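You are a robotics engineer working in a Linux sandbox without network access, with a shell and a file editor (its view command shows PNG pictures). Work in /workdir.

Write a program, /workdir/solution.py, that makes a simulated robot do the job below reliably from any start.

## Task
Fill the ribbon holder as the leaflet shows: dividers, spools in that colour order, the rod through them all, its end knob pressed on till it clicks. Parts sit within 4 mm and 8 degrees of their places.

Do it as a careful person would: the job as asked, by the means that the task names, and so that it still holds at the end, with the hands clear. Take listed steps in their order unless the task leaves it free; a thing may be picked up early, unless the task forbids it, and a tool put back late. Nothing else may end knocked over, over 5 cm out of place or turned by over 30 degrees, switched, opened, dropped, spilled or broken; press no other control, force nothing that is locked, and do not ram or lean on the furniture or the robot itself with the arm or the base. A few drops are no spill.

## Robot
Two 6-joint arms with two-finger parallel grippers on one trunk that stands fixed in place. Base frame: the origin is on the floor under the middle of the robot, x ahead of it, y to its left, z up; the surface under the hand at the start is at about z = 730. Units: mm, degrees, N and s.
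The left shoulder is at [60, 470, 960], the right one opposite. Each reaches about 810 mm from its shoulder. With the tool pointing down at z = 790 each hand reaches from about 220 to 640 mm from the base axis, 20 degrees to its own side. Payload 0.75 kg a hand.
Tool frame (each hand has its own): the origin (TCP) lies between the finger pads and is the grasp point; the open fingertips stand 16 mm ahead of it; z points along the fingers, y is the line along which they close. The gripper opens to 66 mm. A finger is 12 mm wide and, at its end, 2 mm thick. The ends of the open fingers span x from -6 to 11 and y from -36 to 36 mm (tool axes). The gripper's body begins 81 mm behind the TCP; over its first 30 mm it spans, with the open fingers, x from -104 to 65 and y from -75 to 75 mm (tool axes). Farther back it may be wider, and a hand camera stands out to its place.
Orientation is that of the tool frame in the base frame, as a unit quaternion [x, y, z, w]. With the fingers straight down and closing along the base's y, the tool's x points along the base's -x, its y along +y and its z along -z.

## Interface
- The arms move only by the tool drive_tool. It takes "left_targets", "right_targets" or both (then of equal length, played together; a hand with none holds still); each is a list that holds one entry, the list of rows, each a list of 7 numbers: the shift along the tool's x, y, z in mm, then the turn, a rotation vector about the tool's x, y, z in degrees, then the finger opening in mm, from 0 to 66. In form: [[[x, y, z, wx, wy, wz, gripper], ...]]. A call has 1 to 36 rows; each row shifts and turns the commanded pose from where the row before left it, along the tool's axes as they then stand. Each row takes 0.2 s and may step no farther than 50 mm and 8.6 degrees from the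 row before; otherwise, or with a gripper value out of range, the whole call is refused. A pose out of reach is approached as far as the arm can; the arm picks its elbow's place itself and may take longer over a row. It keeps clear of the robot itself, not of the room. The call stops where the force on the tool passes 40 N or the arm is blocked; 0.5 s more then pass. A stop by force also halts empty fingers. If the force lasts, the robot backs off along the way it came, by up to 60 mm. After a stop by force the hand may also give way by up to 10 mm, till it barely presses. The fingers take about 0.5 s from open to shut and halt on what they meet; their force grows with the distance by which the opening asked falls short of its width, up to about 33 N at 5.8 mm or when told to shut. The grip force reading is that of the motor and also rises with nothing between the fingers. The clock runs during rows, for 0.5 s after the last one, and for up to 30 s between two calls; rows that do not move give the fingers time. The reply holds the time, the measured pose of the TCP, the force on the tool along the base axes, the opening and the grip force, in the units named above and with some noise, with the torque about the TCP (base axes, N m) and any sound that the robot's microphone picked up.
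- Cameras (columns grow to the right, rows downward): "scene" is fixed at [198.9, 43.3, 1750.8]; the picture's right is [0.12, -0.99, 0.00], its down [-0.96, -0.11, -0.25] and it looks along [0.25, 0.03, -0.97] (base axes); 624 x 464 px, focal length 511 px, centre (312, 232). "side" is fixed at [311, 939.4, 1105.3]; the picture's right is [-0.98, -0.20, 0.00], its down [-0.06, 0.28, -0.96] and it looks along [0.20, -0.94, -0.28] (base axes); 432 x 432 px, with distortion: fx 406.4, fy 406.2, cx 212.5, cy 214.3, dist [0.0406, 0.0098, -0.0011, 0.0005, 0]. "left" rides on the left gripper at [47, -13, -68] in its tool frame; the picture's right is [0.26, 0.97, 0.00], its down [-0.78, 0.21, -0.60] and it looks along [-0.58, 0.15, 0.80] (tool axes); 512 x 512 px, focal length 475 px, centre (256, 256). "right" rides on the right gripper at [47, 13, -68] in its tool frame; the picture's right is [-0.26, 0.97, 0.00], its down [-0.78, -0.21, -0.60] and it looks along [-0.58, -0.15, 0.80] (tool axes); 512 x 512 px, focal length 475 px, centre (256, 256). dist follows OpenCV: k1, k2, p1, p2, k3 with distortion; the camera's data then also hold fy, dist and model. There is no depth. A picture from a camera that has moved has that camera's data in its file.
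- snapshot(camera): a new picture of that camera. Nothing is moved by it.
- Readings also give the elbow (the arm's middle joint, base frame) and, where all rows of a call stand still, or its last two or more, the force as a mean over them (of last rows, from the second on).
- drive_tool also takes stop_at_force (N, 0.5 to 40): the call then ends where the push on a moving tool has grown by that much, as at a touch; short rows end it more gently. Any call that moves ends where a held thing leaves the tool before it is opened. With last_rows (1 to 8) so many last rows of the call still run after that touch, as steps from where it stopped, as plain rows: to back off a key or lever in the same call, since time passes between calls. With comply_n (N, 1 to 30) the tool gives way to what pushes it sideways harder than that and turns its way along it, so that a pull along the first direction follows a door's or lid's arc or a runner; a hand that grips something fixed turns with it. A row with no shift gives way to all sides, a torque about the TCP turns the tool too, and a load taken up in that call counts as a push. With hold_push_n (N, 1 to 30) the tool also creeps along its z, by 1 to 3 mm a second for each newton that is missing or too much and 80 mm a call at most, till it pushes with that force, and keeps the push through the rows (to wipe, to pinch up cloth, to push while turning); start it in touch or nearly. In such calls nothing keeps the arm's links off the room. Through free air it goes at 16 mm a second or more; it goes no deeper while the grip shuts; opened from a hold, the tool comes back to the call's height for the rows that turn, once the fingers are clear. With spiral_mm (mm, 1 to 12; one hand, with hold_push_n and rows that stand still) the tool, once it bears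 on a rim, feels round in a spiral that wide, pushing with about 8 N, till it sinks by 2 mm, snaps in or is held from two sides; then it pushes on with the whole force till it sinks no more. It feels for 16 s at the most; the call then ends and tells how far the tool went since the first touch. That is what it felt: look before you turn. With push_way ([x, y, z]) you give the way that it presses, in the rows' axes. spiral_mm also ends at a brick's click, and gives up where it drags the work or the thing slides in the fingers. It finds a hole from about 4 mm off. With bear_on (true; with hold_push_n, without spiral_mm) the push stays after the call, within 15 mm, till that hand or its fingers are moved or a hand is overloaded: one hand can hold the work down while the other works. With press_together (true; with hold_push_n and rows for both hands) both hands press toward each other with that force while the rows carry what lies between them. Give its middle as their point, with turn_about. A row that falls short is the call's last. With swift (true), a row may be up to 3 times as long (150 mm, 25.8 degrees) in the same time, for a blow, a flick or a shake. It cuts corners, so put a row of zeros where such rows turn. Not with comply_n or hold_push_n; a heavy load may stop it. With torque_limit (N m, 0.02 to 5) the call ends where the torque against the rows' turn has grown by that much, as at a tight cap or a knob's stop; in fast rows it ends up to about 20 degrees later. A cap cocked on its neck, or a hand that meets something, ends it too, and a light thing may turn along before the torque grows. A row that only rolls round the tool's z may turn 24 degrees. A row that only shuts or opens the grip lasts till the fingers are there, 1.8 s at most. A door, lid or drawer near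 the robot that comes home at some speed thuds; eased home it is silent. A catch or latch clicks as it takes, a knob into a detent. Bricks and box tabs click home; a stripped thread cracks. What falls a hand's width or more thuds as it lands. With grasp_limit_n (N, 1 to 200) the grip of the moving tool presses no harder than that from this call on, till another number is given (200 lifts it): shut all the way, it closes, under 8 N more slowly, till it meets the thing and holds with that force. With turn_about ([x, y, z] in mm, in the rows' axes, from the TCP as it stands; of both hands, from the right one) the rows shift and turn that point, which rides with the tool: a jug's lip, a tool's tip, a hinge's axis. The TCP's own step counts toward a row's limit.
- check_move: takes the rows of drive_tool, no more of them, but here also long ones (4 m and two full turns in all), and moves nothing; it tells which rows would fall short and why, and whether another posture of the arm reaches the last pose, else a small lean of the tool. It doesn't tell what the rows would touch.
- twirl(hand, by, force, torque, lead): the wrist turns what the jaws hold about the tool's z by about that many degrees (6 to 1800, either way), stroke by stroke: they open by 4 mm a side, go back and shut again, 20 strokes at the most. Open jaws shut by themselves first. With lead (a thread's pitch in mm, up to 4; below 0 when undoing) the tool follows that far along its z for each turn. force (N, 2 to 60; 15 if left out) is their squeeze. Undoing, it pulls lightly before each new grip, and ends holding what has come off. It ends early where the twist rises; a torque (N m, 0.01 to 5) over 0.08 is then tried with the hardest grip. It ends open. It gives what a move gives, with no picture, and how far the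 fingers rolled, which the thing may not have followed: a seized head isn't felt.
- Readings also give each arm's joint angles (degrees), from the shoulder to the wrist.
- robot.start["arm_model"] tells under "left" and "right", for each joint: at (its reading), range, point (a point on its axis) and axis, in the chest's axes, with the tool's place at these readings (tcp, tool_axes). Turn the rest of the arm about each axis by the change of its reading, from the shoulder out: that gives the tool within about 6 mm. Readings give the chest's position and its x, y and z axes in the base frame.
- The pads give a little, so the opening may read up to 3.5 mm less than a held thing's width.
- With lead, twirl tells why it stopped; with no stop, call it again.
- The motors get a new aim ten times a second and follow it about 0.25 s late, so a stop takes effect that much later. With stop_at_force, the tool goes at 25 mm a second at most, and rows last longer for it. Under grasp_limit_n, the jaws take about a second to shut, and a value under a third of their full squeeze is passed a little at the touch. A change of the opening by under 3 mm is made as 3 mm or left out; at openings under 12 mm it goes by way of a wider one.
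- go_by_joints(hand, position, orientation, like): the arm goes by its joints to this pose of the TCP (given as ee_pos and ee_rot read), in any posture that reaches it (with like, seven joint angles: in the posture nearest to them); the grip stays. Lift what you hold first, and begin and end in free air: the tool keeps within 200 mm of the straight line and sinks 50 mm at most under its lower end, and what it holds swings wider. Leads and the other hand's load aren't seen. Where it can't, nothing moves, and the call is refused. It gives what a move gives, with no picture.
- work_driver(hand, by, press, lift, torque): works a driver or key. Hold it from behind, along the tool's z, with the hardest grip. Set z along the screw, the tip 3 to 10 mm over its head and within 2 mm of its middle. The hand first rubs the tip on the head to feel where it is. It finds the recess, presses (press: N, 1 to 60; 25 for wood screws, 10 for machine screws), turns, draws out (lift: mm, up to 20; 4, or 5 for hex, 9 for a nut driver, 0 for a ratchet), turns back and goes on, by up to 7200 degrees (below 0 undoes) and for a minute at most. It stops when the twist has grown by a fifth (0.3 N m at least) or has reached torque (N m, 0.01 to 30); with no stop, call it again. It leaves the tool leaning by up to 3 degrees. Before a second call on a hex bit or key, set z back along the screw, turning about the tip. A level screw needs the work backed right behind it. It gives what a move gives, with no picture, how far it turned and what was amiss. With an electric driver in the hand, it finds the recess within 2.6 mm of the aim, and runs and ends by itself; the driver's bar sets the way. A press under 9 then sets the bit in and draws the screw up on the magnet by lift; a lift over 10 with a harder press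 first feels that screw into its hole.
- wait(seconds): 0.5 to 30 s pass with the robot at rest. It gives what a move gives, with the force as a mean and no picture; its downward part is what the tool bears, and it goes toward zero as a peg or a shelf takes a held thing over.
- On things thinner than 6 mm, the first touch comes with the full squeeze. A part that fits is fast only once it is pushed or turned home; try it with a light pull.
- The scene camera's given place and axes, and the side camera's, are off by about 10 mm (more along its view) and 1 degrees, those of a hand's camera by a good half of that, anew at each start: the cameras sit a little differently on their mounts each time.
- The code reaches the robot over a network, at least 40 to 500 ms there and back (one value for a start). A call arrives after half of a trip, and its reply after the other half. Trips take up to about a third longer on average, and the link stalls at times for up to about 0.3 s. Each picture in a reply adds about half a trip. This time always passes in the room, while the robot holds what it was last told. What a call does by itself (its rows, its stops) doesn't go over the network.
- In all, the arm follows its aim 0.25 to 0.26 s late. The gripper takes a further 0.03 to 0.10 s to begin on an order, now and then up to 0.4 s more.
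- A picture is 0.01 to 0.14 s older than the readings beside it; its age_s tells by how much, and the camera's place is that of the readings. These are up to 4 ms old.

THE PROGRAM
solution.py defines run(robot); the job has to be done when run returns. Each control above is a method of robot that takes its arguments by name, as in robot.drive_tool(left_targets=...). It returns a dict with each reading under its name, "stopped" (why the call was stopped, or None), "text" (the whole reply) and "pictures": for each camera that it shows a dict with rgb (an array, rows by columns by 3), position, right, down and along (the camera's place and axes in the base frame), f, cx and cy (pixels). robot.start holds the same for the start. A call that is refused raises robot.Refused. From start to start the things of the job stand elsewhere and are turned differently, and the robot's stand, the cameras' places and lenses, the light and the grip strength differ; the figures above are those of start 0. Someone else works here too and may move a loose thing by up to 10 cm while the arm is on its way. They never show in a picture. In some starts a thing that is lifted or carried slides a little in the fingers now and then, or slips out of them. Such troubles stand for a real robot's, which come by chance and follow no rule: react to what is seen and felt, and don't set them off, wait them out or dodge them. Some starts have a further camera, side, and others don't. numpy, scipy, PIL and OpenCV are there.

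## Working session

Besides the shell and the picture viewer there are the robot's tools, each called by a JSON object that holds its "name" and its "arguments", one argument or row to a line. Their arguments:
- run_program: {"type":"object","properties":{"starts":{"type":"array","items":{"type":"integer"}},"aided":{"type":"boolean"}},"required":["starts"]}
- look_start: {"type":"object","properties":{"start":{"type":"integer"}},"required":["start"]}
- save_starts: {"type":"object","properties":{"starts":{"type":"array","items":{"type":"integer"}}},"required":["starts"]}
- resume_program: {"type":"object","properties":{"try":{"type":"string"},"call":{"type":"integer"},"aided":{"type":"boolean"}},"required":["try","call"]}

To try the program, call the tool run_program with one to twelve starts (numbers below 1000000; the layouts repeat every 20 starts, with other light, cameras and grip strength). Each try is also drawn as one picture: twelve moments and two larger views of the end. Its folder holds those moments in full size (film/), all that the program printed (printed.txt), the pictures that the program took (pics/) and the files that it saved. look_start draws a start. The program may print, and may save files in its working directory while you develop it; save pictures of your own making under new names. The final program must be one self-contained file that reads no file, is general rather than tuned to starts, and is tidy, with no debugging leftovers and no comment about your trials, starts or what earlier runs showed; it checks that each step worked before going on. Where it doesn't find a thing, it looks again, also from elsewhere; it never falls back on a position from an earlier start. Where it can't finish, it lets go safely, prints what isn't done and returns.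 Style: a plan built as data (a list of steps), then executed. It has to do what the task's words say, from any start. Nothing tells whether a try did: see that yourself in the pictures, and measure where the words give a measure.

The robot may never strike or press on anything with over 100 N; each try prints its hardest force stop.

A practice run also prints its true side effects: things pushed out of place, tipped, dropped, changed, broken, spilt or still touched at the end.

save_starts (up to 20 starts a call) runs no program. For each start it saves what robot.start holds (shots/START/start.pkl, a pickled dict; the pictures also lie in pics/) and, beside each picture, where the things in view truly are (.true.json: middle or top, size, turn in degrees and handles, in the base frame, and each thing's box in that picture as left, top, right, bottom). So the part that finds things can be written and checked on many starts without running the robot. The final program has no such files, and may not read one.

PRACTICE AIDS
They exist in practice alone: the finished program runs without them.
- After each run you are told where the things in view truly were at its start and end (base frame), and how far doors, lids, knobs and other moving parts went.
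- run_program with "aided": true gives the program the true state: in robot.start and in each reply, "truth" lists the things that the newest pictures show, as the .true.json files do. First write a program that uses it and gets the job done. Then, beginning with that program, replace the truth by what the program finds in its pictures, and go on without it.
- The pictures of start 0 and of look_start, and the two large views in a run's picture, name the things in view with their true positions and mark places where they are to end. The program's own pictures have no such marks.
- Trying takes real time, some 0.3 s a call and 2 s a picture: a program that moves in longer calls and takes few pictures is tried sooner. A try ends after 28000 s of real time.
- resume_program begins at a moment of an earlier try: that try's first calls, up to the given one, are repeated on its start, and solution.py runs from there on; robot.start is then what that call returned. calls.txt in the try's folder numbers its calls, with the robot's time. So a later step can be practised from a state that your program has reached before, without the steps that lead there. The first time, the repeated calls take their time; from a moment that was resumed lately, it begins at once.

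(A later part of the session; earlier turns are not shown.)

```bash
cd /workdir && cat src/4_bench.py
```

```text
# ------------------------------------------------------------------ the bench

BOARD_HEIGHT, BOARD_THICKNESS = 739, 9
COLOUR_ORDER = ("red", "orange", "yellow", "green", "purple")  # from left to right, as on the leaflet
WOOD = np.array([210, 175, 125.0])
# Hue, its leeway, and the ranges of saturation and brightness, once the board is balanced to WOOD.
COLOURS = {
    "red": (355, 11, 0.45, 1, 0.25, 1), "orange": (19, 6, 0.6, 1, 0.52, 1), "yellow": (46, 6, 0.58, 1, 0.45, 1),
    "green": (92, 20, 0.3, 1, 0.2, 1), "purple": (272, 25, 0.22, 1, 0.18, 1), "teal": (187, 18, 0.22, 1, 0.2, 1),
    "brown": (20, 10, 0.2, 0.75, 0.1, 0.58), "black": (0, 180, 0, 0.25, 0, 0.33),
}
# The poses in which each kind of part can rest on the board's origin, the usual one first.
RESTS = {
    DIVIDER: [np.eye(4), shift(0, 20, 2) @ turn(x=90)],
    SPOOL: [shift(z=SPOOL_RADIUS), shift(z=SPOOL_HALF) @ turn(x=90)],
    ROD: [shift(0, 73, 11) @ turn(x=2.8)],
    KNOB: [np.eye(4), shift(-9, 0, KNOB_RADIUS) @ turn(y=90), shift(z=KNOB_HEIGHT) @ turn(y=180)],
}
TILTS = {
    DIVIDER: [*(turn(x=tilt) for tilt in (30, 60, 110)), *(turn(y=tilt) @ turn(x=90) for tilt in (22, -22)),
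              shift(z=21) @ turn(y=90)],
    SPOOL: [turn(x=tilt) @ shift(z=SPOOL_RADIUS) for tilt in (35, 65)],
    ROD: [turn(x=-6) @ shift(0, 73, 11)],
    KNOB: [],
}
SLANTS = (50, -50)  # bearings from which to look again
LEVEL_DOUBT, LEANING_DOUBT = np.r_[1.5, 1.5, 0, 0, 0, 2], np.r_[1.5, 1.5, 1.5, 2, 2, 2]


class Part(Thing):
    """A loose thing. Its pose is None while its place is not known."""

    def __init__(self, name, shape, colour, doubt=LEVEL_DOUBT):
        super().__init__(name, shape, None, doubt)
        self.colour, self.last_pose = colour, None
        self.mark = np.array([0, 9.0, 0]) if shape is ROD else shape.middle  # the middle of what is coloured

    def lose(self):
        self.pose, self.last_pose, self.rides_on = None, self.pose, None


def find_mat(picture):
    """The pose, in the base frame, of the dark mat that frames the holder."""
    step, margin = 4, 35
    spots = np.stack(np.meshgrid(np.arange(0, 900, step), np.arange(-700, 700, step), BOARD_HEIGHT,
                                 indexing="ij"), -1)[:, :, 0]
    top = cv2.remap(cv2.GaussianBlur(np.log(picture.light[..., 0] + 400), (0, 0), 1),
                    np.float32(picture.project(spots)), None, cv2.INTER_LINEAR, borderMode=cv2.BORDER_REPLICATE)
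    patch = spots[:2 * margin + 1, :2 * margin + 1] - spots[margin, margin]
    found = []
    for angle in range(-90, 90, 4):
        x, y, _ = np.moveaxis(abs(carry(turn(z=-angle), patch)), -1, 0)
        dark = (x < MAT_X) & (y < MAT_Y) & ((x > 40) | (y > HOLDER_END + 4))
        likeness = cv2.matchTemplate(top, np.float32(~dark), cv2.TM_CCOEFF_NORMED)
        row, column = np.unravel_index(likeness.argmax(), likeness.shape)
        found.append((likeness[row, column], shift(*spots[row + margin, column + margin]) @ turn(z=angle)))
    return max(found, key=lambda entry: entry[0])[1]


def off_board(points):
    """How far points lie outside the board's outline."""
    return np.maximum(abs(points[..., 0] - np.mean(BOARD_X)) - np.ptp(BOARD_X) / 2, abs(points[..., 1]) - BOARD_Y[1])


def blobs(picture, colour, height, beyond=0):
    """Patches of a colour on the board or so far beyond it, the largest first, each as points at this height."""
    pixels = np.stack(np.meshgrid(*map(np.arange, picture.size)), -1)
    spots = picture.on_level(pixels, height)
    outside, clear = off_board(spots), picture.covered == 0
    board = picture.rgb[(outside < 0) & clear]
    if len(board) < 2000:
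        return []
    wood = np.median(board[board[:, 0] >= np.percentile(board[:, 0], 30)], axis=0)
    hue, saturation, value = cv2.split(cv2.cvtColor(np.float32(picture.rgb * WOOD / wood / 255), cv2.COLOR_RGB2HSV))
    centre, leeway, pale, rich, dark, bright = COLOURS[colour]
    mask = (abs((hue - centre + 180) % 360 - 180) <= leeway) & (saturation >= pale) & (saturation <= rich)
    mask &= (value >= dark) & (np.minimum(value, 1) <= bright) & clear & (outside < beyond)
    count, labels = cv2.connectedComponents(cv2.dilate(np.uint8(mask), np.ones((3, 3), np.uint8)))
    area = (norm(spots - picture.camera[:3, 3], axis=-1) / picture.focal[0]) ** 2 * mask
    sizes = np.bincount(labels.ravel(), area.ravel(), count)
    return [spots[(labels == k) & mask] for k in np.argsort(-sizes) if sizes[k] > 40]


def ground(points):
    """The height of the board or, beside it, of the table."""
    return -BOARD_THICKNESS * (off_board(points) > 0)


def sunk(shape, pose, things):
    """The share of a shape's skin that lies in the ground or in other things."""
    points = carry(pose, shape.skin)
    inside = [thing.shape.depths(carry(inv(thing.pose), points)) > 1 for thing in things]
    return np.any([points[:, 2] < ground(points), *inside], axis=0).mean()


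def threaded(part, holder):
    """Whether the rod or the knob reaches into the bore that runs through the holder and the spools."""
    x, y, z = carry(inv(holder.pose) @ part.pose, part.shape.skin).T
    in_bore = (np.hypot(x, z - HOLE_HEIGHT) < 9) & (y < HOLDER_END + 2) & (y > HOLDER_END - ROD_TIP)
    return part.shape in (ROD, KNOB) and in_bore.any()


def identify(part, picture, point, screens):
    """How a part lies near a point: the best of fits that start from its rests and from tilted poses."""
    patches = [patch.mean(0) for patch in blobs(picture, part.colour, point[2], 150)]
    pixel = picture.project(next((patch for patch in patches if norm(patch - point) < 40), point))
    step = 15 if part.shape is ROD else 30
    level = [(rest, ground(point), (4, 4, 0, 0, 0, step / 2)) for rest in RESTS[part.shape]]
    raised = [(rest, 10, (5, 5, 7, 12, 12, step / 2)) for rest in RESTS[part.shape] + TILTS[part.shape]]
    guesses = [Thing(part.name, part.shape, part.last_pose, 3 * LEANING_DOUBT)] if part.last_pose is not None else []
    for (rest, height, doubt), angle in itertools.product(level + raised, range(0, 360, step)):
        pose = turn(z=angle) @ rest
        mark = carry(pose, part.mark)
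        place = picture.on_level(pixel, mark[2] + height)
        guesses.append(Thing(part.name, part.shape, shift(*place - mark) @ pose, doubt, shift(*place)))
    camera, holder = picture.camera, next(thing for thing in screens if thing.shape is HOLDER)

    def refit(guess):
        return Fit(picture, camera, [guess], np.r_[1.5 * camera[:3, 2], 0, 0, 0][:, None], screens=screens).things[0]

    def merit(thing):
        raised, lowered = (sunk(thing.shape, shift(z=z) @ thing.pose, screens) for z in (3.5, -5))
        thing.support *= (raised < 0.03 and lowered > raised) or threaded(thing, holder)
        return thing.seen * (thing.support - 0.5) * (0.8 if thing.doubt[2] else 1)

    best = sorted(map(refit, guesses), key=merit)[-8:]
    return max((refit(thing.copy(doubt=LEANING_DOUBT if thing.doubt[2] else LEVEL_DOUBT)) for thing in best), key=merit)


class Bench:
    """Both arms, and what is known about the things on the board."""

    def __init__(self, robot):
        self.robot = robot
        self.left, self.right = self.arms = Arm(robot, "left"), Arm(robot, "right")
        self.board = Thing("board", BOARD, np.eye(4))
        self.holder = Thing("holder", HOLDER, shift(z=MAT_TOP), (1, 1, 0, 0, 0, 0.7))
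        self.dividers = [Part(f"divider {k + 1}", DIVIDER, "brown", (1, 0.7, 0, 0, 0, 1)) for k in range(4)]
        self.spools = {colour: Part(f"{colour} spool", SPOOL, colour) for colour in COLOUR_ORDER}
        self.rod = Part("rod", ROD, "black", (0.7, 2, 0.3, 0.2, 0, 0.5))
        self.knob = Part("knob", KNOB, "teal")
        self.parts = [*self.dividers, *self.spools.values(), self.rod, self.knob]
        self.overhead = None
        self.slants = itertools.cycle((0, *SLANTS))

    def loose(self):
        """The parts that are neither in the holder nor in a hand."""
        return [part for part in self.parts if not part.rides_on and all(arm.held is not part for arm in self.arms)]

    def lying(self):
        """The things whose place is known and that no hand holds."""
        held = [arm.held for arm in self.arms]
        return [self.board, self.holder] + [part for part in self.parts if part.pose is not None and part not in held]

    def park(self, arm):
        """Take a hand to its own side, out of the other's way and out of the scene camera's view."""
        rest = arm.base @ shift(270, 500 if arm is self.left else -500, BOARD_HEIGHT + 240) @ DOWN
        if norm(rest[:3, 3] - arm.tool[:3, 3]) > 50:
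            arm.travel(rest, ease=False)
            arm.settle()
        if not arm.held:
            arm.opening = 66

    def make_way(self, arm):
        self.park(self.right if arm is self.left else self.left)

    # With the scene camera.

    def scene_picture(self):
        for arm in self.arms:
            self.park(arm)
        picture = Picture(self.robot.snapshot(camera="scene")["pictures"]["scene"])
        if self.overhead is not None:
            picture.camera = self.overhead
        return picture

    def find_board(self):
        picture = self.scene_picture()
        mat = find_mat(picture)
        things = [self.board, self.holder.copy(doubt=(4, 4, 0, 0, 0, 4))]
        fit = max((Fit(picture, inv(mat @ turn(z=angle)) @ picture.given, things,
                       np.diag([5, 5, 15, 1, 1, 2.5]), np.zeros(3)) for angle in (0, 180)), key=lambda f: f.matches)
        if fit.support < 0.6:
            raise Trouble("the work board was not found")
        picture.camera = self.overhead = fit.camera
        self.holder.pose = fit.things[1].pose
        pixels = picture.project([(0, 0, 0), (0, 300, 0), (0, -300, 0)])
        picture.camera = picture.given
        middle, left, right = picture.on_level(pixels, BOARD_HEIGHT)
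        for arm in self.arms:
            arm.base = inv(shift(*middle) @ turn(z=np.degrees(np.arctan2(*(left - right)[:2] * [-1, 1]))))
        picture.camera = self.overhead
        for divider, y in zip(self.dividers, RACK_SLOTS):
            divider.pose = shift(RACK_X, y)
        self.rod.pose = shift(STAND_X, STAND_Y + 75, STAND_HEIGHT)
        for part, height in [*((spool, 40) for spool in self.spools.values()), (self.knob, 14)]:
            for patch in blobs(picture, part.colour, height)[:1]:
                part.pose = shift(*patch.mean(0)[:2]) @ RESTS[part.shape][0]
        guesses = [thing.copy(doubt=thing.doubt * [3, 3, 0, 0, 0, 1]) for thing in self.lying()]
        for thing, fitted in zip(self.lying(), Fit(picture, self.overhead, guesses).things):
            thing.pose = fitted.pose

    def find_holder(self, picture):
        """Follow the holder, and what is in it, if it has been moved."""
        things = [self.holder] + [part for part in self.lying() if part.rides_on]
        screens = [thing for thing in self.lying() if thing not in things]

        def fit_from(x, y, doubt):
            guesses = [thing.copy(shift(x, y) @ thing.pose, doubt if thing is self.holder else np.zeros(6))
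                       for thing in things]
            return Fit(picture, self.overhead, guesses, screens=screens)

        fit = fit_from(0, 0, (3, 3, 0, 0, 0, 2))
        if fit.things[0].support < 0.75:
            fit = max([fit] + [fit_from(x, y, (18, 18, 0, 0, 0, 12)) for x, y in
                               itertools.product(range(-90, 91, 45), repeat=2)], key=lambda f: f.things[0].support)
        say('find_holder', P(fit.things[0].pose), fit.things[0].support)  #dev
        if fit.things[0].support < 0.55:
            raise Trouble("the holder was not found")
        if norm(twist(fit.things[0].pose, self.holder.pose)) > 3:
            for thing, fitted in zip(things, fit.things):
                thing.pose = fitted.pose

    def survey(self):
        """Look from above whether the holder and the loose parts are where they were, and search for the rest."""
        picture = self.scene_picture()
        self.find_holder(picture)
        for part in self.loose():
            if part.pose is not None:
                mark = carry(part.pose, part.mark)
                patches = blobs(picture, part.colour, mark[2], 150)
                if not any(norm(patch - mark, axis=1).min() < 20 for patch in patches):
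                    part.lose()
        searched = []
        while lost := [part for part in self.loose() if part.pose is None and part not in searched]:
            searched.append(lost[0])
            self.locate(lost[0], picture)

    def cover_parts(self, picture):
        for part in self.lying()[2:]:
            picture.cover(carry(part.pose, part.shape.corners))

    def sightings(self, part, scene):
        """Where a part may be: at patches of its colour, where it was last, or at patches that the hands then see."""
        def patches(picture):
            self.cover_parts(picture)
            found = blobs(picture, part.colour, 15)[:2] + blobs(picture, part.colour, 15, 150)[:3]
            return [patch.mean(0) for patch in found]

        yield from patches(scene)
        if part.last_pose is not None:
            yield np.r_[carry(part.last_pose, part.mark)[:2], 15]
        for y, x in itertools.product((-260, -90, 90, 260), (-140, 40)):
            point = np.array([x, y, 0.0])
            picture = self.view(self.nearest(point), point, 280)
            yield from patches(picture)[:2] if picture else ()

    def locate(self, part, scene):
        """Look with a hand camera at each place where a part may be, till it is made out.

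        Neighbours that prove to have been knocked aside count as lost too.
        """
        tried = []
        for point in self.sightings(part, scene):
            if any(norm(point - earlier) < 25 for earlier in tried):
                continue
            tried.append(point)
            for _ in range(2):
                picture = self.view(self.nearest(point), point, 230 if part.shape is ROD else 160, next(self.slants))
                if picture is None:
                    continue
                for other in self.loose():
                    if other.pose is not None and other.seen > 60 and other.support < 0.4 < self.board.support:
                        other.lose()
                self.cover_parts(picture)
                found = identify(part, picture, point, self.lying())
                say('LOCATE', part.name, point, P(found.pose), found.seen, '%.2f' % found.support, found.doubt[2])  #dev
                if found.seen > 25 and found.support > (0.78 if part.shape is SPOOL or off_board(point) > 0 else 0.7):
                    part.pose, part.doubt = found.pose, found.doubt
                    return

    # With the hand cameras.

    def vantage(self, arm, point, distance, slant=0):
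        """A pose within reach from which the hand camera looks at a point, or None."""
        bearing = np.degrees(np.arctan2(*(point - arm.shoulder)[1::-1]))
        for extra, lean in itertools.product((0, 40, 80, 130), (0, 10, 20, -20)):
            pose = turn(z=bearing * 0.6 + slant) @ turn(y=-lean) @ DOWN
            camera = pose @ arm.mount
            pose = shift(*(point - camera[:3, 3] - (distance + extra) * camera[:3, 2])) @ pose
            if pose[2, 3] > HOLDER_TOP + 25 and arm.comfort(pose) > USABLE_ELBOW:
                return pose
        return None

    def nearest(self, point):
        """The hand that is best placed to look at a point."""
        return min(self.arms, key=lambda arm: norm(point - arm.shoulder) + 300 * bool(arm.held))

    def view(self, arm, point, distance, slant=0):
        """Go and look at a point; returns the picture, or None if the hand cannot get there."""
        pose = self.vantage(arm, point, distance, slant)
        if pose is None:
            return None
        self.make_way(arm)
        arm.travel(pose)
        return self.look(arm)

    def look(self, arm, focus=(), doubt=None):
        """Take a picture with a hand camera and bring the arm and the things in view up to date."""
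        picture = arm.picture()
        picture.cover_fingers(arm.mount, arm.gap)
        if arm.held:
            self.look_at_held(arm, picture)
            picture.cover(carry(arm.hold, arm.held.shape.corners))
        things = self.lying()
        guesses = [thing.copy(doubt=doubt if thing in focus else None) for thing in things]
        fit = arm.fit(picture, guesses)
        holder = fit.things[1]
        if fit.support < 0.6 or holder.seen > 30 and holder.support < 0.7:
            guesses[1].doubt = 4 * guesses[1].doubt
            wider = arm.fit(picture, guesses, 2.5 if fit.support < 0.6 else 1)
            fit = wider if wider.support > fit.support + 0.03 else fit
        trusted = fit.support > 0.55 and fit.matches > 25
        if trusted:
            arm.learn(fit)
        self.adopt(things, fit, trusted, focus)
        picture.camera = arm.tool @ arm.mount
        return picture

    def adopt(self, things, fit, trusted, focus):
        """Take over the poses of what was seen well. Parts in the holder only follow it, unless they are in focus."""
        riders = {part: inv(self.holder.pose) @ part.pose for part in self.parts if part.rides_on}
        for thing, fitted in zip(things, fit.things):
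            thing.seen, thing.support = fitted.seen, fitted.support * trusted
            if thing.seen > 15 and thing.support > 0.5 and (thing in focus or thing not in riders):
                thing.pose = fitted.pose
                riders.pop(thing, None)
        for part, place in riders.items():
            part.pose = self.holder.pose @ place

    def look_at_held(self, arm, picture):
        """Find the held part between the fingertips, where it can rock and slide a little or, in a slip, a lot."""
        part, back = arm.held, inv(arm.tool)
        screens = [thing.copy(back @ thing.pose) for thing in self.lying()]
        guesses = (Thing(part.name, part.shape, arm.grasped, play, shift(z=13))
                   for play in ((0.6, 0.3, 0.6, 2, 1.5, 0.7), (4, 0.4, 4, 3, 8, 1.5)))
        steady, slipped = (Fit(picture, arm.mount, [guess], screens=screens).things[0] for guess in guesses)
        if slipped.support > max(steady.support + 0.12, 0.6) and slipped.seen > 0.6 * steady.seen:
            steady, arm.grasped = slipped, slipped.pose
        part.seen, part.support = steady.seen, steady.support
        if steady.support > 0.6:
            arm.hold = steady.pose

    def confirm(self, arm, part, doubt=None, slants=()):
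        """Make sure that a part is where it is thought to be: from here or, failing that, from these slants."""
        for slant in (None, *slants):
            if slant is not None:
                say('SLANT', part.name, slant, part.seen, part.support)  #dev
                self.view(arm, part.pose[:3, 3] + (0, 0, 10), 150, slant)
            self.look(arm, [part], doubt)
            if part.seen >= 15 and part.support >= 0.5:
                return
        part.lose()
        raise Trouble(f"the {part.name} is not where it was expected")
```

```bash
cd /workdir && cat src/5_handling.py
```

```text
# ------------------------------------------------------------------ handling

class Grip:
    """The tool's pose in a part's frame, the width between the fingers, and how far they feel down before closing."""

    def __init__(self, tool, width, sink=0):
        self.tool, self.width, self.sink = tool, width, sink


def pinch(point, width, lean, beyond, sink=0):
    """The grip that closes along a pose's y axis, leans from its z axis and ends so far beyond its origin."""
    return Grip(point @ turn(y=-lean) @ DOWN @ shift(z=beyond - FINGER_END), width, sink)


def skim(point, width, lean, slant):
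    """A grip on a flat divider's rim, with the fingertips on the ground at this slant from the vertical."""
    slant = np.radians(abs(slant))
    return pinch(point, width, lean, (1.7 - 5.05 * np.sin(slant)) / np.cos(slant), 3.5)


LEANS = (10, 15, 20, 25, 30, 35)
TIPPING = (50, -45, 45, 55, -40, -50, 60, 70, -70, 80, -80, 90)
# The grips with which parts are fitted, then those that serve only to move them or stand them up; the best first.
FITTING = {
    DIVIDER: [pinch(shift(-13, 0, 21), 4, lean, 0) for lean in LEANS],
    SPOOL: [pinch(shift(z=SPOOL_RADIUS - 9), 18, lean, 0) for lean in LEANS],
    ROD: [pinch(shift(y=11) @ turn(z=-90), 22, lean, 8) for lean in (25, 30, 35)],
    KNOB: [pinch(shift(z=10.5), 22, -35, 6.5)],
}
MOVING = {
    DIVIDER: [*FITTING[DIVIDER], *(pinch(shift(z=26), 4, lean, 0) for lean in (0, -15, -30, 45)),
              *(skim(shift(z=20.4) @ turn(x=90), 41, lean, lean) for lean in (0, 15, -15, 30, -30)),
              *(skim(shift(z=17) @ turn(z=90), 62, lean, 90 - abs(lean)) for lean in (*TIPPING, 110, -110, 130, -130))],
    SPOOL: [*FITTING[SPOOL], *(pinch(turn(z=90), 53, lean, 5) for lean in (*TIPPING, 20, 0))],
    ROD: [*FITTING[ROD], *(pinch(shift(y=y) @ turn(z=spin), 9, 0, 5) for y in (-50, -90, -15) for spin in (90, -90))],
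    KNOB: [pinch(shift(z=9.5), 22, lean, 5.5) for lean in (*LEANS, 0, *range(-10, -181, -10), *range(40, 180, 10))],
}
# The turns that leave a part looking the same.
LIKENESSES = {
    DIVIDER: [turn(z=flip) for flip in (0, 180)],
    SPOOL: [turn(y=spin) @ turn(z=flip) for spin in range(0, 360, 15) for flip in (0, 180)],
    ROD: [turn(y=spin) for spin in range(0, 360, 20)],
    KNOB: [turn(z=spin) for spin in range(0, 360, 20)],
}

Hold = namedtuple("Hold", "arm grip pose opening ease merit")
NO_HOLD = Hold(None, None, None, 0, 0, -np.inf)


def retreat(tool):
    """The steepest way up that stays between the fingers."""
    return unit((0, 0, 1) - tool[2, 1] * tool[:3, 1])


def leg(one, other, arms, grips, elbow):
    """The best pair of holds, with one hand and grip, at two places; None if there is none."""
    for grip in grips:
        pairs = [(one(arm, grip), other(arm, grip)) for arm in arms
                 if one(arm, grip).ease > elbow and other(arm, grip).ease > elbow]
        if pairs:
            return max(pairs, key=lambda pair: pair[0].merit + pair[1].merit)
    return None


class Handler(Bench):
    """Takes parts from where they lie to where they are needed."""

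    def __init__(self, robot):
        super().__init__(robot)
        self.misses = deque(maxlen=3)  # tool poses at which a grasp has just failed

    def free(self, points, margins, but):
        """Whether these points keep clear of what stands on the board."""
        return not any(thing.shape.meets(carry(inv(thing.pose), points), margins)
                       for thing in self.lying() if thing is not but)

    def room(self, part, tool, width):
        """The opening with which the hand fits round a part, at this pose and on its way there; 0 if none."""
        if tool[2, 2] > -0.45 or abs(tool[2, 1]) > 0.8 or any(abs(twist(tool, miss)).max() < 4 for miss in self.misses):
            return 0
        fitting = 0
        for play, margin in ((0, 0), (6, 0.5), (12, 1.5), (28, 2)):
            opening = min(width + play, 66)
            hand = hand_points(opening)
            points, margins = carry(tool, hand), 0.07 * (FINGER_END - hand[:, 2])
            above = points[:, 2] + BOARD_THICKNESS * (off_board(points) > margins) > margins - 0.5
            clear = (self.free(points + back * retreat(tool), margin + margins, part) for back in (0, 20))
            if not (above.all() and all(clear)):
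                break
            fitting = opening if play else 0
        return fitting

    def place(self, part, pose):
        """A function that gives the best hold, for a hand and a grip, on a part that lies at this pose."""
        @functools.cache
        def best_hold(arm, grip):
            holds = [NO_HOLD]
            for likeness in LIKENESSES[part.shape]:
                tool = pose @ likeness @ grip.tool
                opening = self.room(part, tool, grip.width)
                ease = min(arm.comfort(tool), 70 if opening >= grip.width + 12 else EASY_ELBOW) if opening else 0
                if ease > USABLE_ELBOW:
                    merit = ease + opening - 0.2 * norm(twist(tool, DOWN)[3:]) + 40 * -tool[2, 2] - 40 * abs(tool[2, 1])
                    holds.append(Hold(arm, grip, pose @ likeness, opening, ease, merit))
            return max(holds, key=lambda hold: hold.merit)
        return best_hold

    def spots(self, part):
        """Free places on the board where a part can rest, those that lie best for both hands first."""
        middle = carry(self.left.base, (300, 0, 0))[1]
        corners = part.shape.corners
        bulk = np.array(list(itertools.product(*(np.linspace(low, high, int((high - low) / 12) + 2)
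                                                 for low, high in zip(corners.min(0), corners.max(0))))))
        choices = itertools.product((-178, -110, -40, 95), range(-300, 301, 25), range(-180, 180, 30),
                                    range(len(RESTS[part.shape])))
        ranked = sorted((x + abs(y - middle) + 1.5 * abs(angle) + 150 * rest, x, y, angle, rest)
                        for x, y, angle, rest in choices)
        for _, x, y, angle, rest in ranked:
            pose = shift(x, y) @ turn(z=angle) @ RESTS[part.shape][rest]
            points = carry(pose, bulk)
            beside_mat = (abs(points[:, :2]) > (MAT_X + 3, MAT_Y + 3)).any(1)
            if beside_mat.all() and off_board(points).max() < -5 and self.free(points, np.full(len(bulk), 12), part):
                yield self.place(part, pose)

    def route(self, part, goal, arms):
        """The first leg of a part's way to its goal: the hold to take, if any, and that at a spot on the way."""
        @functools.cache
        def end(arm, grip):
            ease = min(arm.comfort(goal @ grip.tool), 70)
            return Hold(arm, grip, goal, 0, ease, ease)

        def last_leg(place, elbow):
            return leg(end, place, arms, FITTING[part.shape], elbow)

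        def relay(one, other, elbow=USABLE_ELBOW):
            return leg(one, other, self.arms, MOVING[part.shape], elbow)

        start = self.place(part, part.pose)
        direct = last_leg(start, EASY_ELBOW) or last_leg(start, USABLE_ELBOW)
        if direct:
            return direct[1], None
        spots = list(itertools.islice(self.spots(part), 200))
        for first, last, count in ((EASY_ELBOW, EASY_ELBOW, 20), (EASY_ELBOW, USABLE_ELBOW, 20),
                                   (USABLE_ELBOW, USABLE_ELBOW, len(spots))):
            for spot in spots[:count]:
                if relay(start, spot, first) and last_leg(spot, last):
                    return relay(start, spot, first)
        lasts = list(itertools.islice((spot for spot in spots if last_leg(spot, USABLE_ELBOW)), 12))
        for elbow, spot in itertools.product((EASY_ELBOW, USABLE_ELBOW), spots):
            if relay(start, spot, elbow) and any(relay(spot, last, elbow) for last in lasts):
                return relay(start, spot, elbow)
        return None, None

    def ways_out(self, part):
        """Free shifts along the board after which a hand could take a part, the shortest first."""
        points = carry(part.pose, part.shape.points[::4]) + (0, 0, 2)
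        for length, angle in itertools.product((30, 55, 80), np.radians(range(0, 360, 30))):
            step = length * np.array([np.cos(angle), np.sin(angle), 0])
            if off_board(points + step).max() < 10 and all(
                    self.free(points + share * step, np.full(len(points), margin), part)
                    for share, margin in ((0.4, 0), (1, 8))):
                place = self.place(part, shift(*step) @ part.pose)
                if any(place(arm, grip).ease >= EASY_ELBOW for arm in self.arms for grip in MOVING[part.shape]):
                    yield shift(*step)

    def drag(self, part):
        """With the shut fingertips on its top, draw a part toward a place where a hand can take it."""
        column = carry(part.pose, part.shape.middle) + np.outer(np.arange(60), (0, 0, 1))
        top = shift(*column[part.shape.depths(carry(inv(part.pose), column)) > -0.5].max(0))
        tools = [pinch(top @ turn(z=spin), 0, lean, -np.radians(5 * lean)).tool
                 for lean in (0, 20, 40) for spin in range(0, 360, 45)]
        for way in self.ways_out(part):
            for tool, arm in itertools.product(tools, self.arms):
                if all(self.room(part, end, 0) and arm.comfort(end) > USABLE_ELBOW for end in (tool, way @ tool)):
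                    say('DRAG', part.name, arm.side, way[:3, 3], twist(tool, DOWN))  #dev
                    self.make_way(arm)
                    arm.opening = 66
                    arm.travel(shift(z=25) @ tool)
                    self.look(arm)
                    arm.grip(0)
                    arm.move((shift(z=-5) @ tool, 5), (shift(z=-5) @ way @ tool, 8), free=False)
                    say('  dragged', twist(arm.tool, way @ tool), arm.force)  #dev
                    arm.move((shift(z=30) @ arm.tool, 7))
                    part.lose()
                    self.survey()
                    return
        raise Trouble(f"the {part.name} lies so that no hand can take it")

    def fetch(self, part, goal, arms):
        """Get a part into one of these hands, ready to be fitted, handing it over by way of the board if need be."""
        for _ in range(6):
            if part.pose is None:
                raise Trouble(f"the {part.name} was not found")
            hold, spot = self.route(part, goal, arms)
            if hold is None:
                self.misses.clear()
                self.drag(part)
                continue
            say('route', part.name, hold.arm.side, 'width', hold.grip.width, 'open', hold.opening, 'ease %.0f' % hold.ease, 'tool', twist(hold.pose @ hold.grip.tool, DOWN), 'grip', twist(hold.grip.tool, DOWN), 'spot', None if spot is None else (P(spot.pose), round(spot.ease)))  #dev
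            self.pick(part, hold)
            if spot is None:
                return hold.arm
            self.set_down(spot)
        raise Trouble(f"the {part.name} did not get within reach")

    def pick(self, part, hold):
        arm = hold.arm
        self.make_way(arm)
        self.grasp(part, hold, 40 * retreat(hold.pose @ hold.grip.tool))
        part.rides_on = None
        start, way = arm.tool, retreat(arm.tool)
        arm.move((shift(*20 * way) @ start, 7), ease=False, free=False)
        say('  lifted %.1f' % ((arm.tool - start)[:3, 3] @ way))  #dev
        if (arm.tool - start)[:3, 3] @ way < 8:
            arm.move((start, 7), free=False)
            self.release(arm, hold.opening)
            self.misses.append(start)
            part.lose()
            raise Trouble(f"the {part.name} is caught on something")
        arm.move((shift(*60 * way) @ start, FAST), ease=False)

    def grasp(self, part, hold, approach):
        """Close a hand on a part, coming from this offset and looking on the way."""
        arm, grip, part.pose = hold.arm, hold.grip, hold.pose
        arm.opening = hold.opening
        arm.settle()
        arm.travel(shift(*approach) @ part.pose @ grip.tool)
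        self.confirm(arm, part, 2 * part.doubt)
        for share in (0.3, 0) if hold.opening < grip.width + 20 else (0,):
            for _ in range(4):
                target = shift(*share * approach) @ part.pose @ grip.tool
                arm.move((target, 12 if hold.opening >= grip.width + 20 else 4), free=False)
                self.confirm(arm, part)
                miss = twist(inv(shift(*share * approach) @ part.pose @ grip.tool) @ arm.tool, np.eye(4))
                say('  miss', miss)  #dev
                if (abs(miss[:3]) < (2, 1.2, 2)).all():
                    break
        tool = arm.tool  #dev
        if norm(miss[:3]) < 5:
            if grip.sink:
                arm.move((shift(z=-grip.sink) @ target, 2), free=False)
                say('  sunk', twist(arm.tool, tool), arm.force)  #dev
            arm.grip(0)
        say('  gap', arm.gap, arm.reply[arm.side + '_grip_force'], twist(inv(tool) @ arm.tool, np.eye(4)))  #dev
        if not arm.pinches(grip.width):
            self.misses.append(part.pose @ grip.tool)
            part.lose()
            arm.grip(hold.opening)
            raise Trouble(f"the {part.name} was not gripped")
        slide = twist(inv(arm.tool) @ part.pose @ grip.tool, np.eye(4)) * [1, 0, 1, 0, 1, 0]
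        arm.held, arm.width = part, grip.width
        arm.hold = arm.grasped = nudge(np.eye(4), slide) @ inv(grip.tool)

    def lower(self, arm, pose, depth):
        """Let the held part down to so far below a pose, in steps that cannot press hard; returns the height left."""
        height = (arm.tool @ arm.hold - pose)[2, 3]
        while height > -depth + 1:
            target = max(height - 4.5, -depth) if height < 8 else 2
            arm.move((shift(z=target) @ pose @ inv(arm.hold), 4), free=False)
            before, height = height, (arm.tool @ arm.hold - pose)[2, 3]
            say('  lower %.1f' % target, twist(arm.tool @ arm.hold, pose), arm.force)  #dev
            if before - height < 0.5 * (before - target):
                break
        return height

    def let_go(self, arm, opening, wipe=False):
        """Ease the grip and let the part come to rest between the pads, then open.

        With wipe, the loosened fingers first slide a little way down the part, which frees it if it clings to a pad.
        """
        arm.held = None
        arm.grip(arm.width - 0.6, *[arm.width + 2.8] * (opening > arm.width + 6))
        start = arm.tool
        for depth in (5, 9, 13, 17, 21, 25) if wipe else ():
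            arm.move((shift(z=-depth) @ start, 3), free=False)
            say('  wipe', depth, twist(arm.tool, start), arm.force)  #dev
            if start[2, 3] - arm.tool[2, 3] > 2.5:
                break
        arm.grip(opening)

    def withdraw(self, arm):
        away = unit(retreat(arm.tool) - arm.tool[:3, 2])
        arm.move((shift(*22 * away) @ arm.tool, 7), (shift(*40 * away) @ arm.tool, FAST), ease=False)

    def release(self, arm, opening):
        arm.held.pose = arm.tool @ arm.hold
        self.let_go(arm, opening)
        self.withdraw(arm)

    def stands_free(self, arm, part):
        """Whether a part just let go has stayed midway between the open fingers."""
        before = part.pose
        self.look(arm, [part], 2 * part.doubt)
        say('  free', twist(part.pose, before), part.seen, part.support)  #dev
        return part.support > 0.6 and abs(twist(part.pose, before)[:3] @ arm.tool[:3, 1]) < 5

    def set_down(self, spot):
        arm, part = spot.arm, spot.arm.held
        arm.travel(shift(z=10) @ spot.pose @ inv(arm.hold))
        self.look(arm)
        self.lower(arm, spot.pose, 6)
        for wipe in (False, True, True, True):
            part.pose = nudge(spot.pose, twist(arm.tool @ arm.hold, spot.pose) * [1, 1, 0, 0, 0, 1])
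            part.doubt = LEVEL_DOUBT
            self.let_go(arm, spot.opening, wipe)
            if part.shape is not DIVIDER or self.stands_free(arm, part):
                break
            arm.grip(0)
            say('REGRIP', part.name, arm.gap)  #dev
            if not arm.pinches(arm.width):
                break
        if arm.opening < spot.opening:
            arm.grip(spot.opening)
        self.withdraw(arm)
        before = part.pose  #dev
        self.confirm(arm, part, 2 * part.doubt, SLANTS)
        say('  stands', twist(part.pose, before))  #dev

    def empty_hands(self):
        """Set down what the hands hold, on any spots that they reach."""
        for arm in (arm for arm in self.arms if arm.held):
            grip = Grip(inv(arm.hold), arm.width)
            spot = next((spot(arm, grip) for spot in self.spots(arm.held) if spot(arm, grip).ease), None)
            if spot is None:
                raise Trouble(f"there is no room to put the {arm.held.name} down")
            self.make_way(arm)
            self.set_down(spot)
```

```bash
cd /workdir && cat src/3_arm.py; cat dev/full.py dev/sum.sh dev/sum2.sh
```

```text
# ------------------------------------------------------------------ arms

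DOWN = turn(y=180)
TRAVEL_HEIGHT = 140
FAST = 36  # mm a row
EASY_ELBOW, USABLE_ELBOW = 50, 37
TRUNK_FRONT, TRUNK_TOP = 180, 945  # the robot's body with its margin, in the base frame


def solve(forward, pose, joints):
    """Joint angles near the given ones at which forward() gives the pose, and the miss that is left."""
    for _ in range(40):
        reached, slopes = forward(joints)[:2]
        miss = twist(pose, reached)
        if abs(miss).max() < 0.002:
            break
        step = np.linalg.solve(slopes.T @ slopes + 1e-4 * np.eye(6), slopes.T @ miss)
        joints = joints + step * min(1, 20 / abs(step).max())
    return joints, abs(miss).max()


def lever(offset):
    """Takes a twist about a point to the same twist about a point at this offset from it."""
    matrix = np.eye(6)
    matrix[:3, 3:] = np.radians(np.cross(np.eye(3), offset)).T
    return matrix


class Chain:
    """An arm's kinematics as the robot reads them, in the base frame."""

    REAL = [0, 1, 3, 4, 5, 6]

    def __init__(self, start, side):
        model = start["arm_model"][side]
        chest = frame(np.array(start["chest axes"]).T, start["chest position"])
        self.home, self.limits, points, axes = (np.array(model[key])[self.REAL]
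                                                for key in ("at", "range", "point", "axis"))
        self.points, self.axes = carry(chest, points), unit(axes @ chest[:3, :3].T)
        self.tool = chest @ frame(np.array(model["tool_axes"]).T, model["tcp"])

    def forward(self, joints):
        """The tool's pose, and its twist for a degree of each joint."""
        pose, axes, points = np.eye(4), [], []
        for axis, point, angle in zip(self.axes, self.points, joints - self.home):
            axes.append(pose[:3, :3] @ axis)
            points.append(carry(pose, point))
            pose = pose @ shift(*point) @ turn(*axis * angle) @ shift(*-point)
        pose = pose @ self.tool
        return pose, np.c_[np.radians(np.cross(axes, pose[:3, 3] - points)), axes].T


class Arm:
    """Moves one hand in the bench frame.

    How far the tool truly lies from its readings is learnt on the way, by a Kalman filter
    that the hand camera feeds.
    """

    # Errors of the readings: joint zeros, joint sag, the bench's place, and a rest that is local.
    DOUBT = np.r_[0.6, 0.6, 0.8, 2.2, 2.2, 3.2, 0.01, 0.06, 0.1, 0.3, 0.4, 0.01,
                  18, 18, 5, 0.3, 0.3, 1.1, 1.2, 1.2, 1.2, 0.4, 0.4, 0.4]
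    LOCAL = slice(18, 24)
    JITTER = np.r_[0.3, 0.3, 0.3, 0.15, 0.15, 0.15]
    STRAIGHT_ELBOW = 22
    STIFFNESS = np.r_[1.2, 3.0, 4.4, 1.3, 1.6, 1.4]  # N m a degree

    def __init__(self, robot, side):
        self.robot, self.side = robot, side
        self.chain = Chain(robot.start, side)
        self.joints = self.chain.home
        self.aim = self.take(robot.start)
        self.opening = 66.0
        self.command = self.joints
        self.read_mount = self.mount = inv(self.aim) @ Picture(robot.start["pictures"][side]).given
        self.base = np.eye(4)
        self.errors, self.covariance = np.zeros(len(self.DOUBT)), np.diag(self.DOUBT ** 2)
        self.looked_from = self.aim
        self.held, self.width, self.hold, self.grasped = None, 0, np.eye(4), np.eye(4)

    # What the arm knows about itself.

    def take(self, reply):
        """Take in a reply's readings."""
        self.reply = reply
        self.gap = reply[self.side + "_opening"]
        self.force = np.array(reply[self.side + "_ft_force"])
        pose = frame(Rotation.from_quat(reply[self.side + "_ee_rot"]).as_matrix(), reply[self.side + "_ee_pos"])
        self.joints = solve(self.chain.forward, pose, np.array(reply[self.side + "_joint angles"])[Chain.REAL])[0]
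        return pose

    def forward(self, joints):
        """The tool's true pose at these readings, and its twists for the joints and for the errors."""
        load = self.chain.forward(joints)[1][2]
        pose, slopes = self.chain.forward(joints + self.errors[:6] + self.errors[6:12] * load)
        base = nudge(self.base, self.errors[12:18], np.zeros(3))
        pose, slopes = base @ pose, np.kron(np.eye(2), base[:3, :3]) @ slopes
        return (nudge(pose, self.errors[self.LOCAL]), slopes,
                np.c_[slopes, slopes * load, lever(pose[:3, 3]), np.eye(6)])

    @property
    def tool(self):
        return self.forward(self.joints)[0]

    @property
    def shoulder(self):
        return carry(self.base, self.chain.points[1])

    def pinches(self, width):
        return width - min(4, width * 0.6) < self.gap < width + 2

    def joints_for(self, pose, seed=None):
        """Joint angles that reach a pose, or None."""
        joints, miss = solve(self.forward, pose, self.chain.home if seed is None else seed)
        if seed is None:
            joints = (joints + 180) % 360 - 180
        within = (joints > self.chain.limits[:, 0] + 3).all() and (joints < self.chain.limits[:, 1] - 3).all()
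        return joints if miss < 0.01 and within and joints[2] > self.STRAIGHT_ELBOW else None

    def comfort(self, pose):
        """How far elbow and wrist are from straight, at a pose and on the way down to it; 0 if it can't be had."""
        low = self.joints_for(pose)
        high = None if low is None else self.joints_for(shift(z=max(TRAVEL_HEIGHT - pose[2, 3], 0)) @ pose, low)
        if high is None or abs(low[5]) > 160:
            return 0
        x, _, z = carry(self.chain.forward(low)[0], hand_points(66)).T
        return 0 if ((x < TRUNK_FRONT) & (z < TRUNK_TOP)).any() else min(low[2], high[2], 2.5 * low[4], 2.5 * high[4])

    def picture(self):
        """A new picture from the hand camera; the doubt about the tool grows with the way since the last."""
        picture = Picture(self.robot.snapshot(camera=self.side)["pictures"][self.side])
        read = picture.given @ inv(self.read_mount)
        self.joints = solve(self.chain.forward, read, self.joints)[0]
        keep = np.ones(len(self.errors))
        keep[self.LOCAL] = np.exp(-norm(twist(read, self.looked_from) * [1, 1, 1, 4, 4, 4]) / 200)
        self.errors = self.errors * keep
        self.covariance = self.covariance * np.outer(keep, keep) + np.diag((1 - keep ** 2) * self.DOUBT ** 2)
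        self.covariance[self.LOCAL, self.LOCAL] += np.diag(self.JITTER ** 2)
        self.looked_from = read
        return picture

    def calibrate(self):
        """Find how the camera sits on the hand, from the fingers in its picture."""
        spread = np.kron(np.eye(2), self.read_mount[:3, :3]) * [4, 4, 8, 0.55, 0.55, 0.55]
        for opening in (66, 50, 35):
            self.grip(opening)
            picture = self.picture()
            fingers = Thing("fingers", fingers_shape(self.gap), np.eye(4), (0, 0.1, 0, 0, 0, 0))
            fit = max((Fit(picture, self.read_mount, [fingers], spread) for _ in range(6)), key=lambda fit: fit.support)
            say('calibrate', self.side, opening, len(fit.points), '%.2f' % fit.support, fit.errors)  #dev
            if fit.support > 0.85:
                self.mount, self.opening = fit.camera, 66
                return
        raise Trouble(f"the {self.side} camera does not make out its fingers")

    def fit(self, picture, things, widen=1.0):
        pose, _, slopes = self.forward(self.joints)
        spread = widen * np.linalg.cholesky(slopes @ self.covariance @ slopes.T)
        return Fit(picture, pose @ self.mount, things, spread, pose[:3, 3])

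    def learn(self, fit):
        """Correct the model of the readings by a fit of the hand camera's picture."""
        slopes = self.forward(self.joints)[2]
        before = slopes @ self.covariance @ slopes.T
        gain = self.covariance @ slopes.T @ inv(before)
        left = fit.spreads[0] @ fit.camera_error()[1]
        self.covariance = self.covariance - gain @ (before - left @ left.T) @ gain.T
        for _ in range(3):
            self.errors = self.errors + gain @ twist(fit.camera @ inv(self.mount), self.tool)

    # Moves.

    def rows(self, commands):
        """The rows that take the robot's aim through these joint commands."""
        rows = []
        for joints in commands:
            start, way = self.aim, twist(self.chain.forward(joints)[0], self.aim)
            count = int(max(norm(way[:3]) / 49, norm(way[3:]) / 8.4)) + 1
            for k in range(1, count + 1):
                row = twist(inv(self.aim) @ nudge(start, way * k / count), np.eye(4)).round(2)
                rows.append([*row.tolist(), float(self.opening)])
                self.aim = self.aim @ nudge(np.eye(4), row)
        self.command = commands[-1]
        return rows

    def drive(self, commands):
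        """Send joint commands; returns why the robot stopped, if it did."""
        rows = self.rows(commands)
        for first in range(0, len(rows), 36):
            reply = self.robot.drive_tool(**{self.side + "_targets": [rows[first:first + 36]]})
            self.take(reply)
            if reply["stopped"]:
                self.settle()
                break
        if self.held and not self.pinches(self.width):
            lost, self.held = self.held, None
            lost.pose = self.tool @ self.hold
            lost.lose()
            raise Trouble(f"the {lost.name} slipped out of the fingers")
        return reply["stopped"]

    def settle(self):
        """Command the arm to stay where it is. Rows are relative, so this also fixes where they start from."""
        self.command = self.joints + self.lead(self.joints, 0)
        self.aim = self.chain.forward(self.command)[0]
        try:
            self.take(self.robot.go_by_joints(
                hand=self.side, position=self.aim[:3, 3].tolist(), like=np.insert(self.command, 2, 0).tolist(),
                orientation=Rotation.from_matrix(self.aim[:3, :3]).as_quat().tolist()))
        except self.robot.Refused:
            pass

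    def lead(self, joints, ways):
        """How far the command must lie beyond joints that sag and that slide these ways against friction."""
        load = -self.chain.forward(joints)[1][2]
        sag = np.r_[0, 0.194 * load[1] - 0.11 * load[2], 0.09 * load[2], 0.12 * load[3], 0, 0]
        return ways * np.r_[0.15, 0.07 + 0.085 * load[1], 0.34, 0.09, 0.12, 0.08] - sag

    def pressing(self, pose, force):
        """The joint command with which the tool, held at a pose, presses with this force."""
        joints = solve(self.forward, pose, self.joints)[0]
        torques = np.degrees(force @ self.forward(joints)[1][:3]) / 1000
        return joints + self.lead(joints, 0) + torques / self.STIFFNESS

    def path(self, legs, ease=True):
        """Joint angles, row by row, along straight legs given as (pose, mm a row); None if out of reach."""
        poses = [self.tool] + [pose for pose, _ in legs]
        ways = [twist(end, start) for start, end in zip(poses, poses[1:])]
        lengths = [max(norm(way[:3]), 5 * norm(way[3:]), 0.01) for way in ways]
        path, done = [self.joints], 0
        for start, way, length, (_, pace) in zip(poses, ways, lengths, legs):
            share = 0
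            while share < 1:
                step = min(pace, 3 + 1.5 * done, 0.5 + 0.45 * (sum(lengths) - done) if ease else pace)
                step = min(step, (1 - share) * length + 1e-6)
                share, done = share + step / length, done + step
                path.append(self.joints_for(nudge(start, way * share), path[-1]))
                if path[-1] is None:
                    return None

    def follow(self, path, free=True):
        """Drive along a joint path, leading each joint by as much as it will trail."""
        if path is None:
            raise Trouble(f"the {self.side} hand does not reach that far")
        ways, commands = np.zeros(6), []
        for before, joints in zip(path, path[1:]):
            ways = np.clip(ways + (joints - before) / 0.08, -1, 1)
            commands.append(joints + self.lead(joints, ways))
        stopped = self.drive(commands)
        if free and stopped:
            raise Trouble(f"the {self.side} arm was stopped: {stopped}")

    def move(self, *legs, ease=True, free=True):
        self.follow(self.path(legs, ease), free)

    def travel(self, pose, ease=True):
        """Go to a pose over the top of everything on the bench: straight if that can be, else by the joints."""
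        here = self.tool
        height = max(TRAVEL_HEIGHT, min(here[2, 3], pose[2, 3]))
        stations = [shift(z=height - end[2, 3]) @ end for end in (here, pose) if end[2, 3] < height - 12]
        path = self.path([(station, FAST) for station in (*stations, pose)], ease)
        if path is None or norm(twist(pose, here)[3:]) > 50:
            self.follow(self.swing(pose))
            path = self.path([(pose, FAST)], ease)
        self.follow(path)

    def swing(self, pose):
        """A joint path that rises and then swings to high above a pose, or None."""
        for height in range(TRAVEL_HEIGHT + 30, TRAVEL_HEIGHT - 21, -10):
            start, end = (shift(z=max(height - end[2, 3], 0)) @ end for end in (self.tool, pose))
            rise, joints = self.path([(start, FAST)], False), self.joints_for(end)
            if rise is not None and joints is not None:
                angles = np.linspace(0, np.pi, int(abs(joints - rise[-1]).max() / 4) + 3)[1:, None]
                return np.vstack([rise, rise[-1] + (1 - np.cos(angles)) / 2 * (joints - rise[-1])])
        return None

    def grip(self, *openings):
        """Stop pressing on anything, then move the fingers through these openings."""
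        self.drive([self.joints + self.lead(self.joints, 0)])
        for opening in openings:
            self.opening = min(opening, 66)
            self.drive([self.command])


import traceback
def verdict(robot):
    r = robot.snapshot(camera='scene'); t = r.get('truth')
    if not t: return
    t = t['things'] if isinstance(t, dict) else t
    get = lambda n: np.array([x['centre'] for x in t if x['name'] == n]).reshape(-1, 3)
    d, s, rod, knob = get('divider'), get('ribbon spool'), get('spool rod'), get('end knob')
    if len(d) == 4 and len(rod) and len(knob):
        o = d.mean(0); u = (rod[0] - knob[0]) * [1, 1, 0]; u /= norm(u); R = np.array([np.cross(u, [0, 0, 1]), u, [0, 0, 1]])
        rel = lambda a: sorted(((a - o * [1, 1, 0]) @ R.T).tolist(), key=lambda p: -p[1])
        dd = np.array(rel(d)) - [(0, y, 768.5) for y in GROOVES]
        ds = np.array(rel(s)) - [(0, y, 774.5) for y in BAYS] if len(s) == 5 else np.full((1, 3), 99.)
        say('VERDICT div %.1f spool %.1f' % (norm(dd, axis=1).max(), norm(ds, axis=1).max()), 'spool y', ds[:, 1], 'x', ds[:, 0], 'rod', np.array(rel(rod))[0], 'knob', np.array(rel(knob))[0], 'tilts', [x['tilt'] for x in t if x['name'] in ('divider', 'ribbon spool')])
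    else: say('VERDICT incomplete', len(d), len(s), len(rod), len(knob))
_run = run
def run(robot):
    robot = Rec(robot)
    try: _run(robot); verdict(robot)
    except Exception: say(traceback.format_exc()); print('CRASH', traceback.format_exc()[-300:])
#!/bin/bash
# sum.sh RUN : one short report for each start
cd /workdir
for d in $(ls -dv runs/$1_*); do f=$d/dev.txt
echo "== $d  pecks $(grep -c PECK $f) nips $(grep -c NIP $f) feeds $(grep -c FEED $f) knobtries $(grep -c ' KNOB' $f) press $(grep PRESS $f | awk '{printf "%s%s ",$4,($5=="True"?"!":"")}') pull $(grep PULL $f | awk '{printf "%s ",$4}') $(grep 'SEATED knob' $f | tail -1 | sed -E 's/.*holder/holder/')"
grep -E "TROUBLE|LOCATE|REGRIP|DRAG|Error|VERDICT|heard: [^s]" $f | sed -E "s, tilts.*,," | cut -c1-170 | head -14
done
#!/bin/bash
# sum2.sh RUN : what became of injected drops
cd /workdir
for d in $(ls -dv runs/$1_*); do echo "== $d"
grep -E "INJECT|TROUBLE|LOCATE|DRAG|FAILED|Error|VERDICT|heard: [^s]|route .* width (62|41|53|9) " $d/dev.txt | grep -v "slipped out" | sed -E "s/ t[0-9]+\]/]/; s/, tilts.*//; s/ spool y.*//; s/ tool \[.*//; s/TROUBLE .* (grooves|bay|left|clicks) the/T/; s/LOCATE ([a-z0-9 ]*) \[[^]]*\]/L \1/; s/ +/ /g; s/TEXT None//" | cut -c1-100 | tr '\n' ';' | cut -c1-${2:-2500}; echo
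done
```

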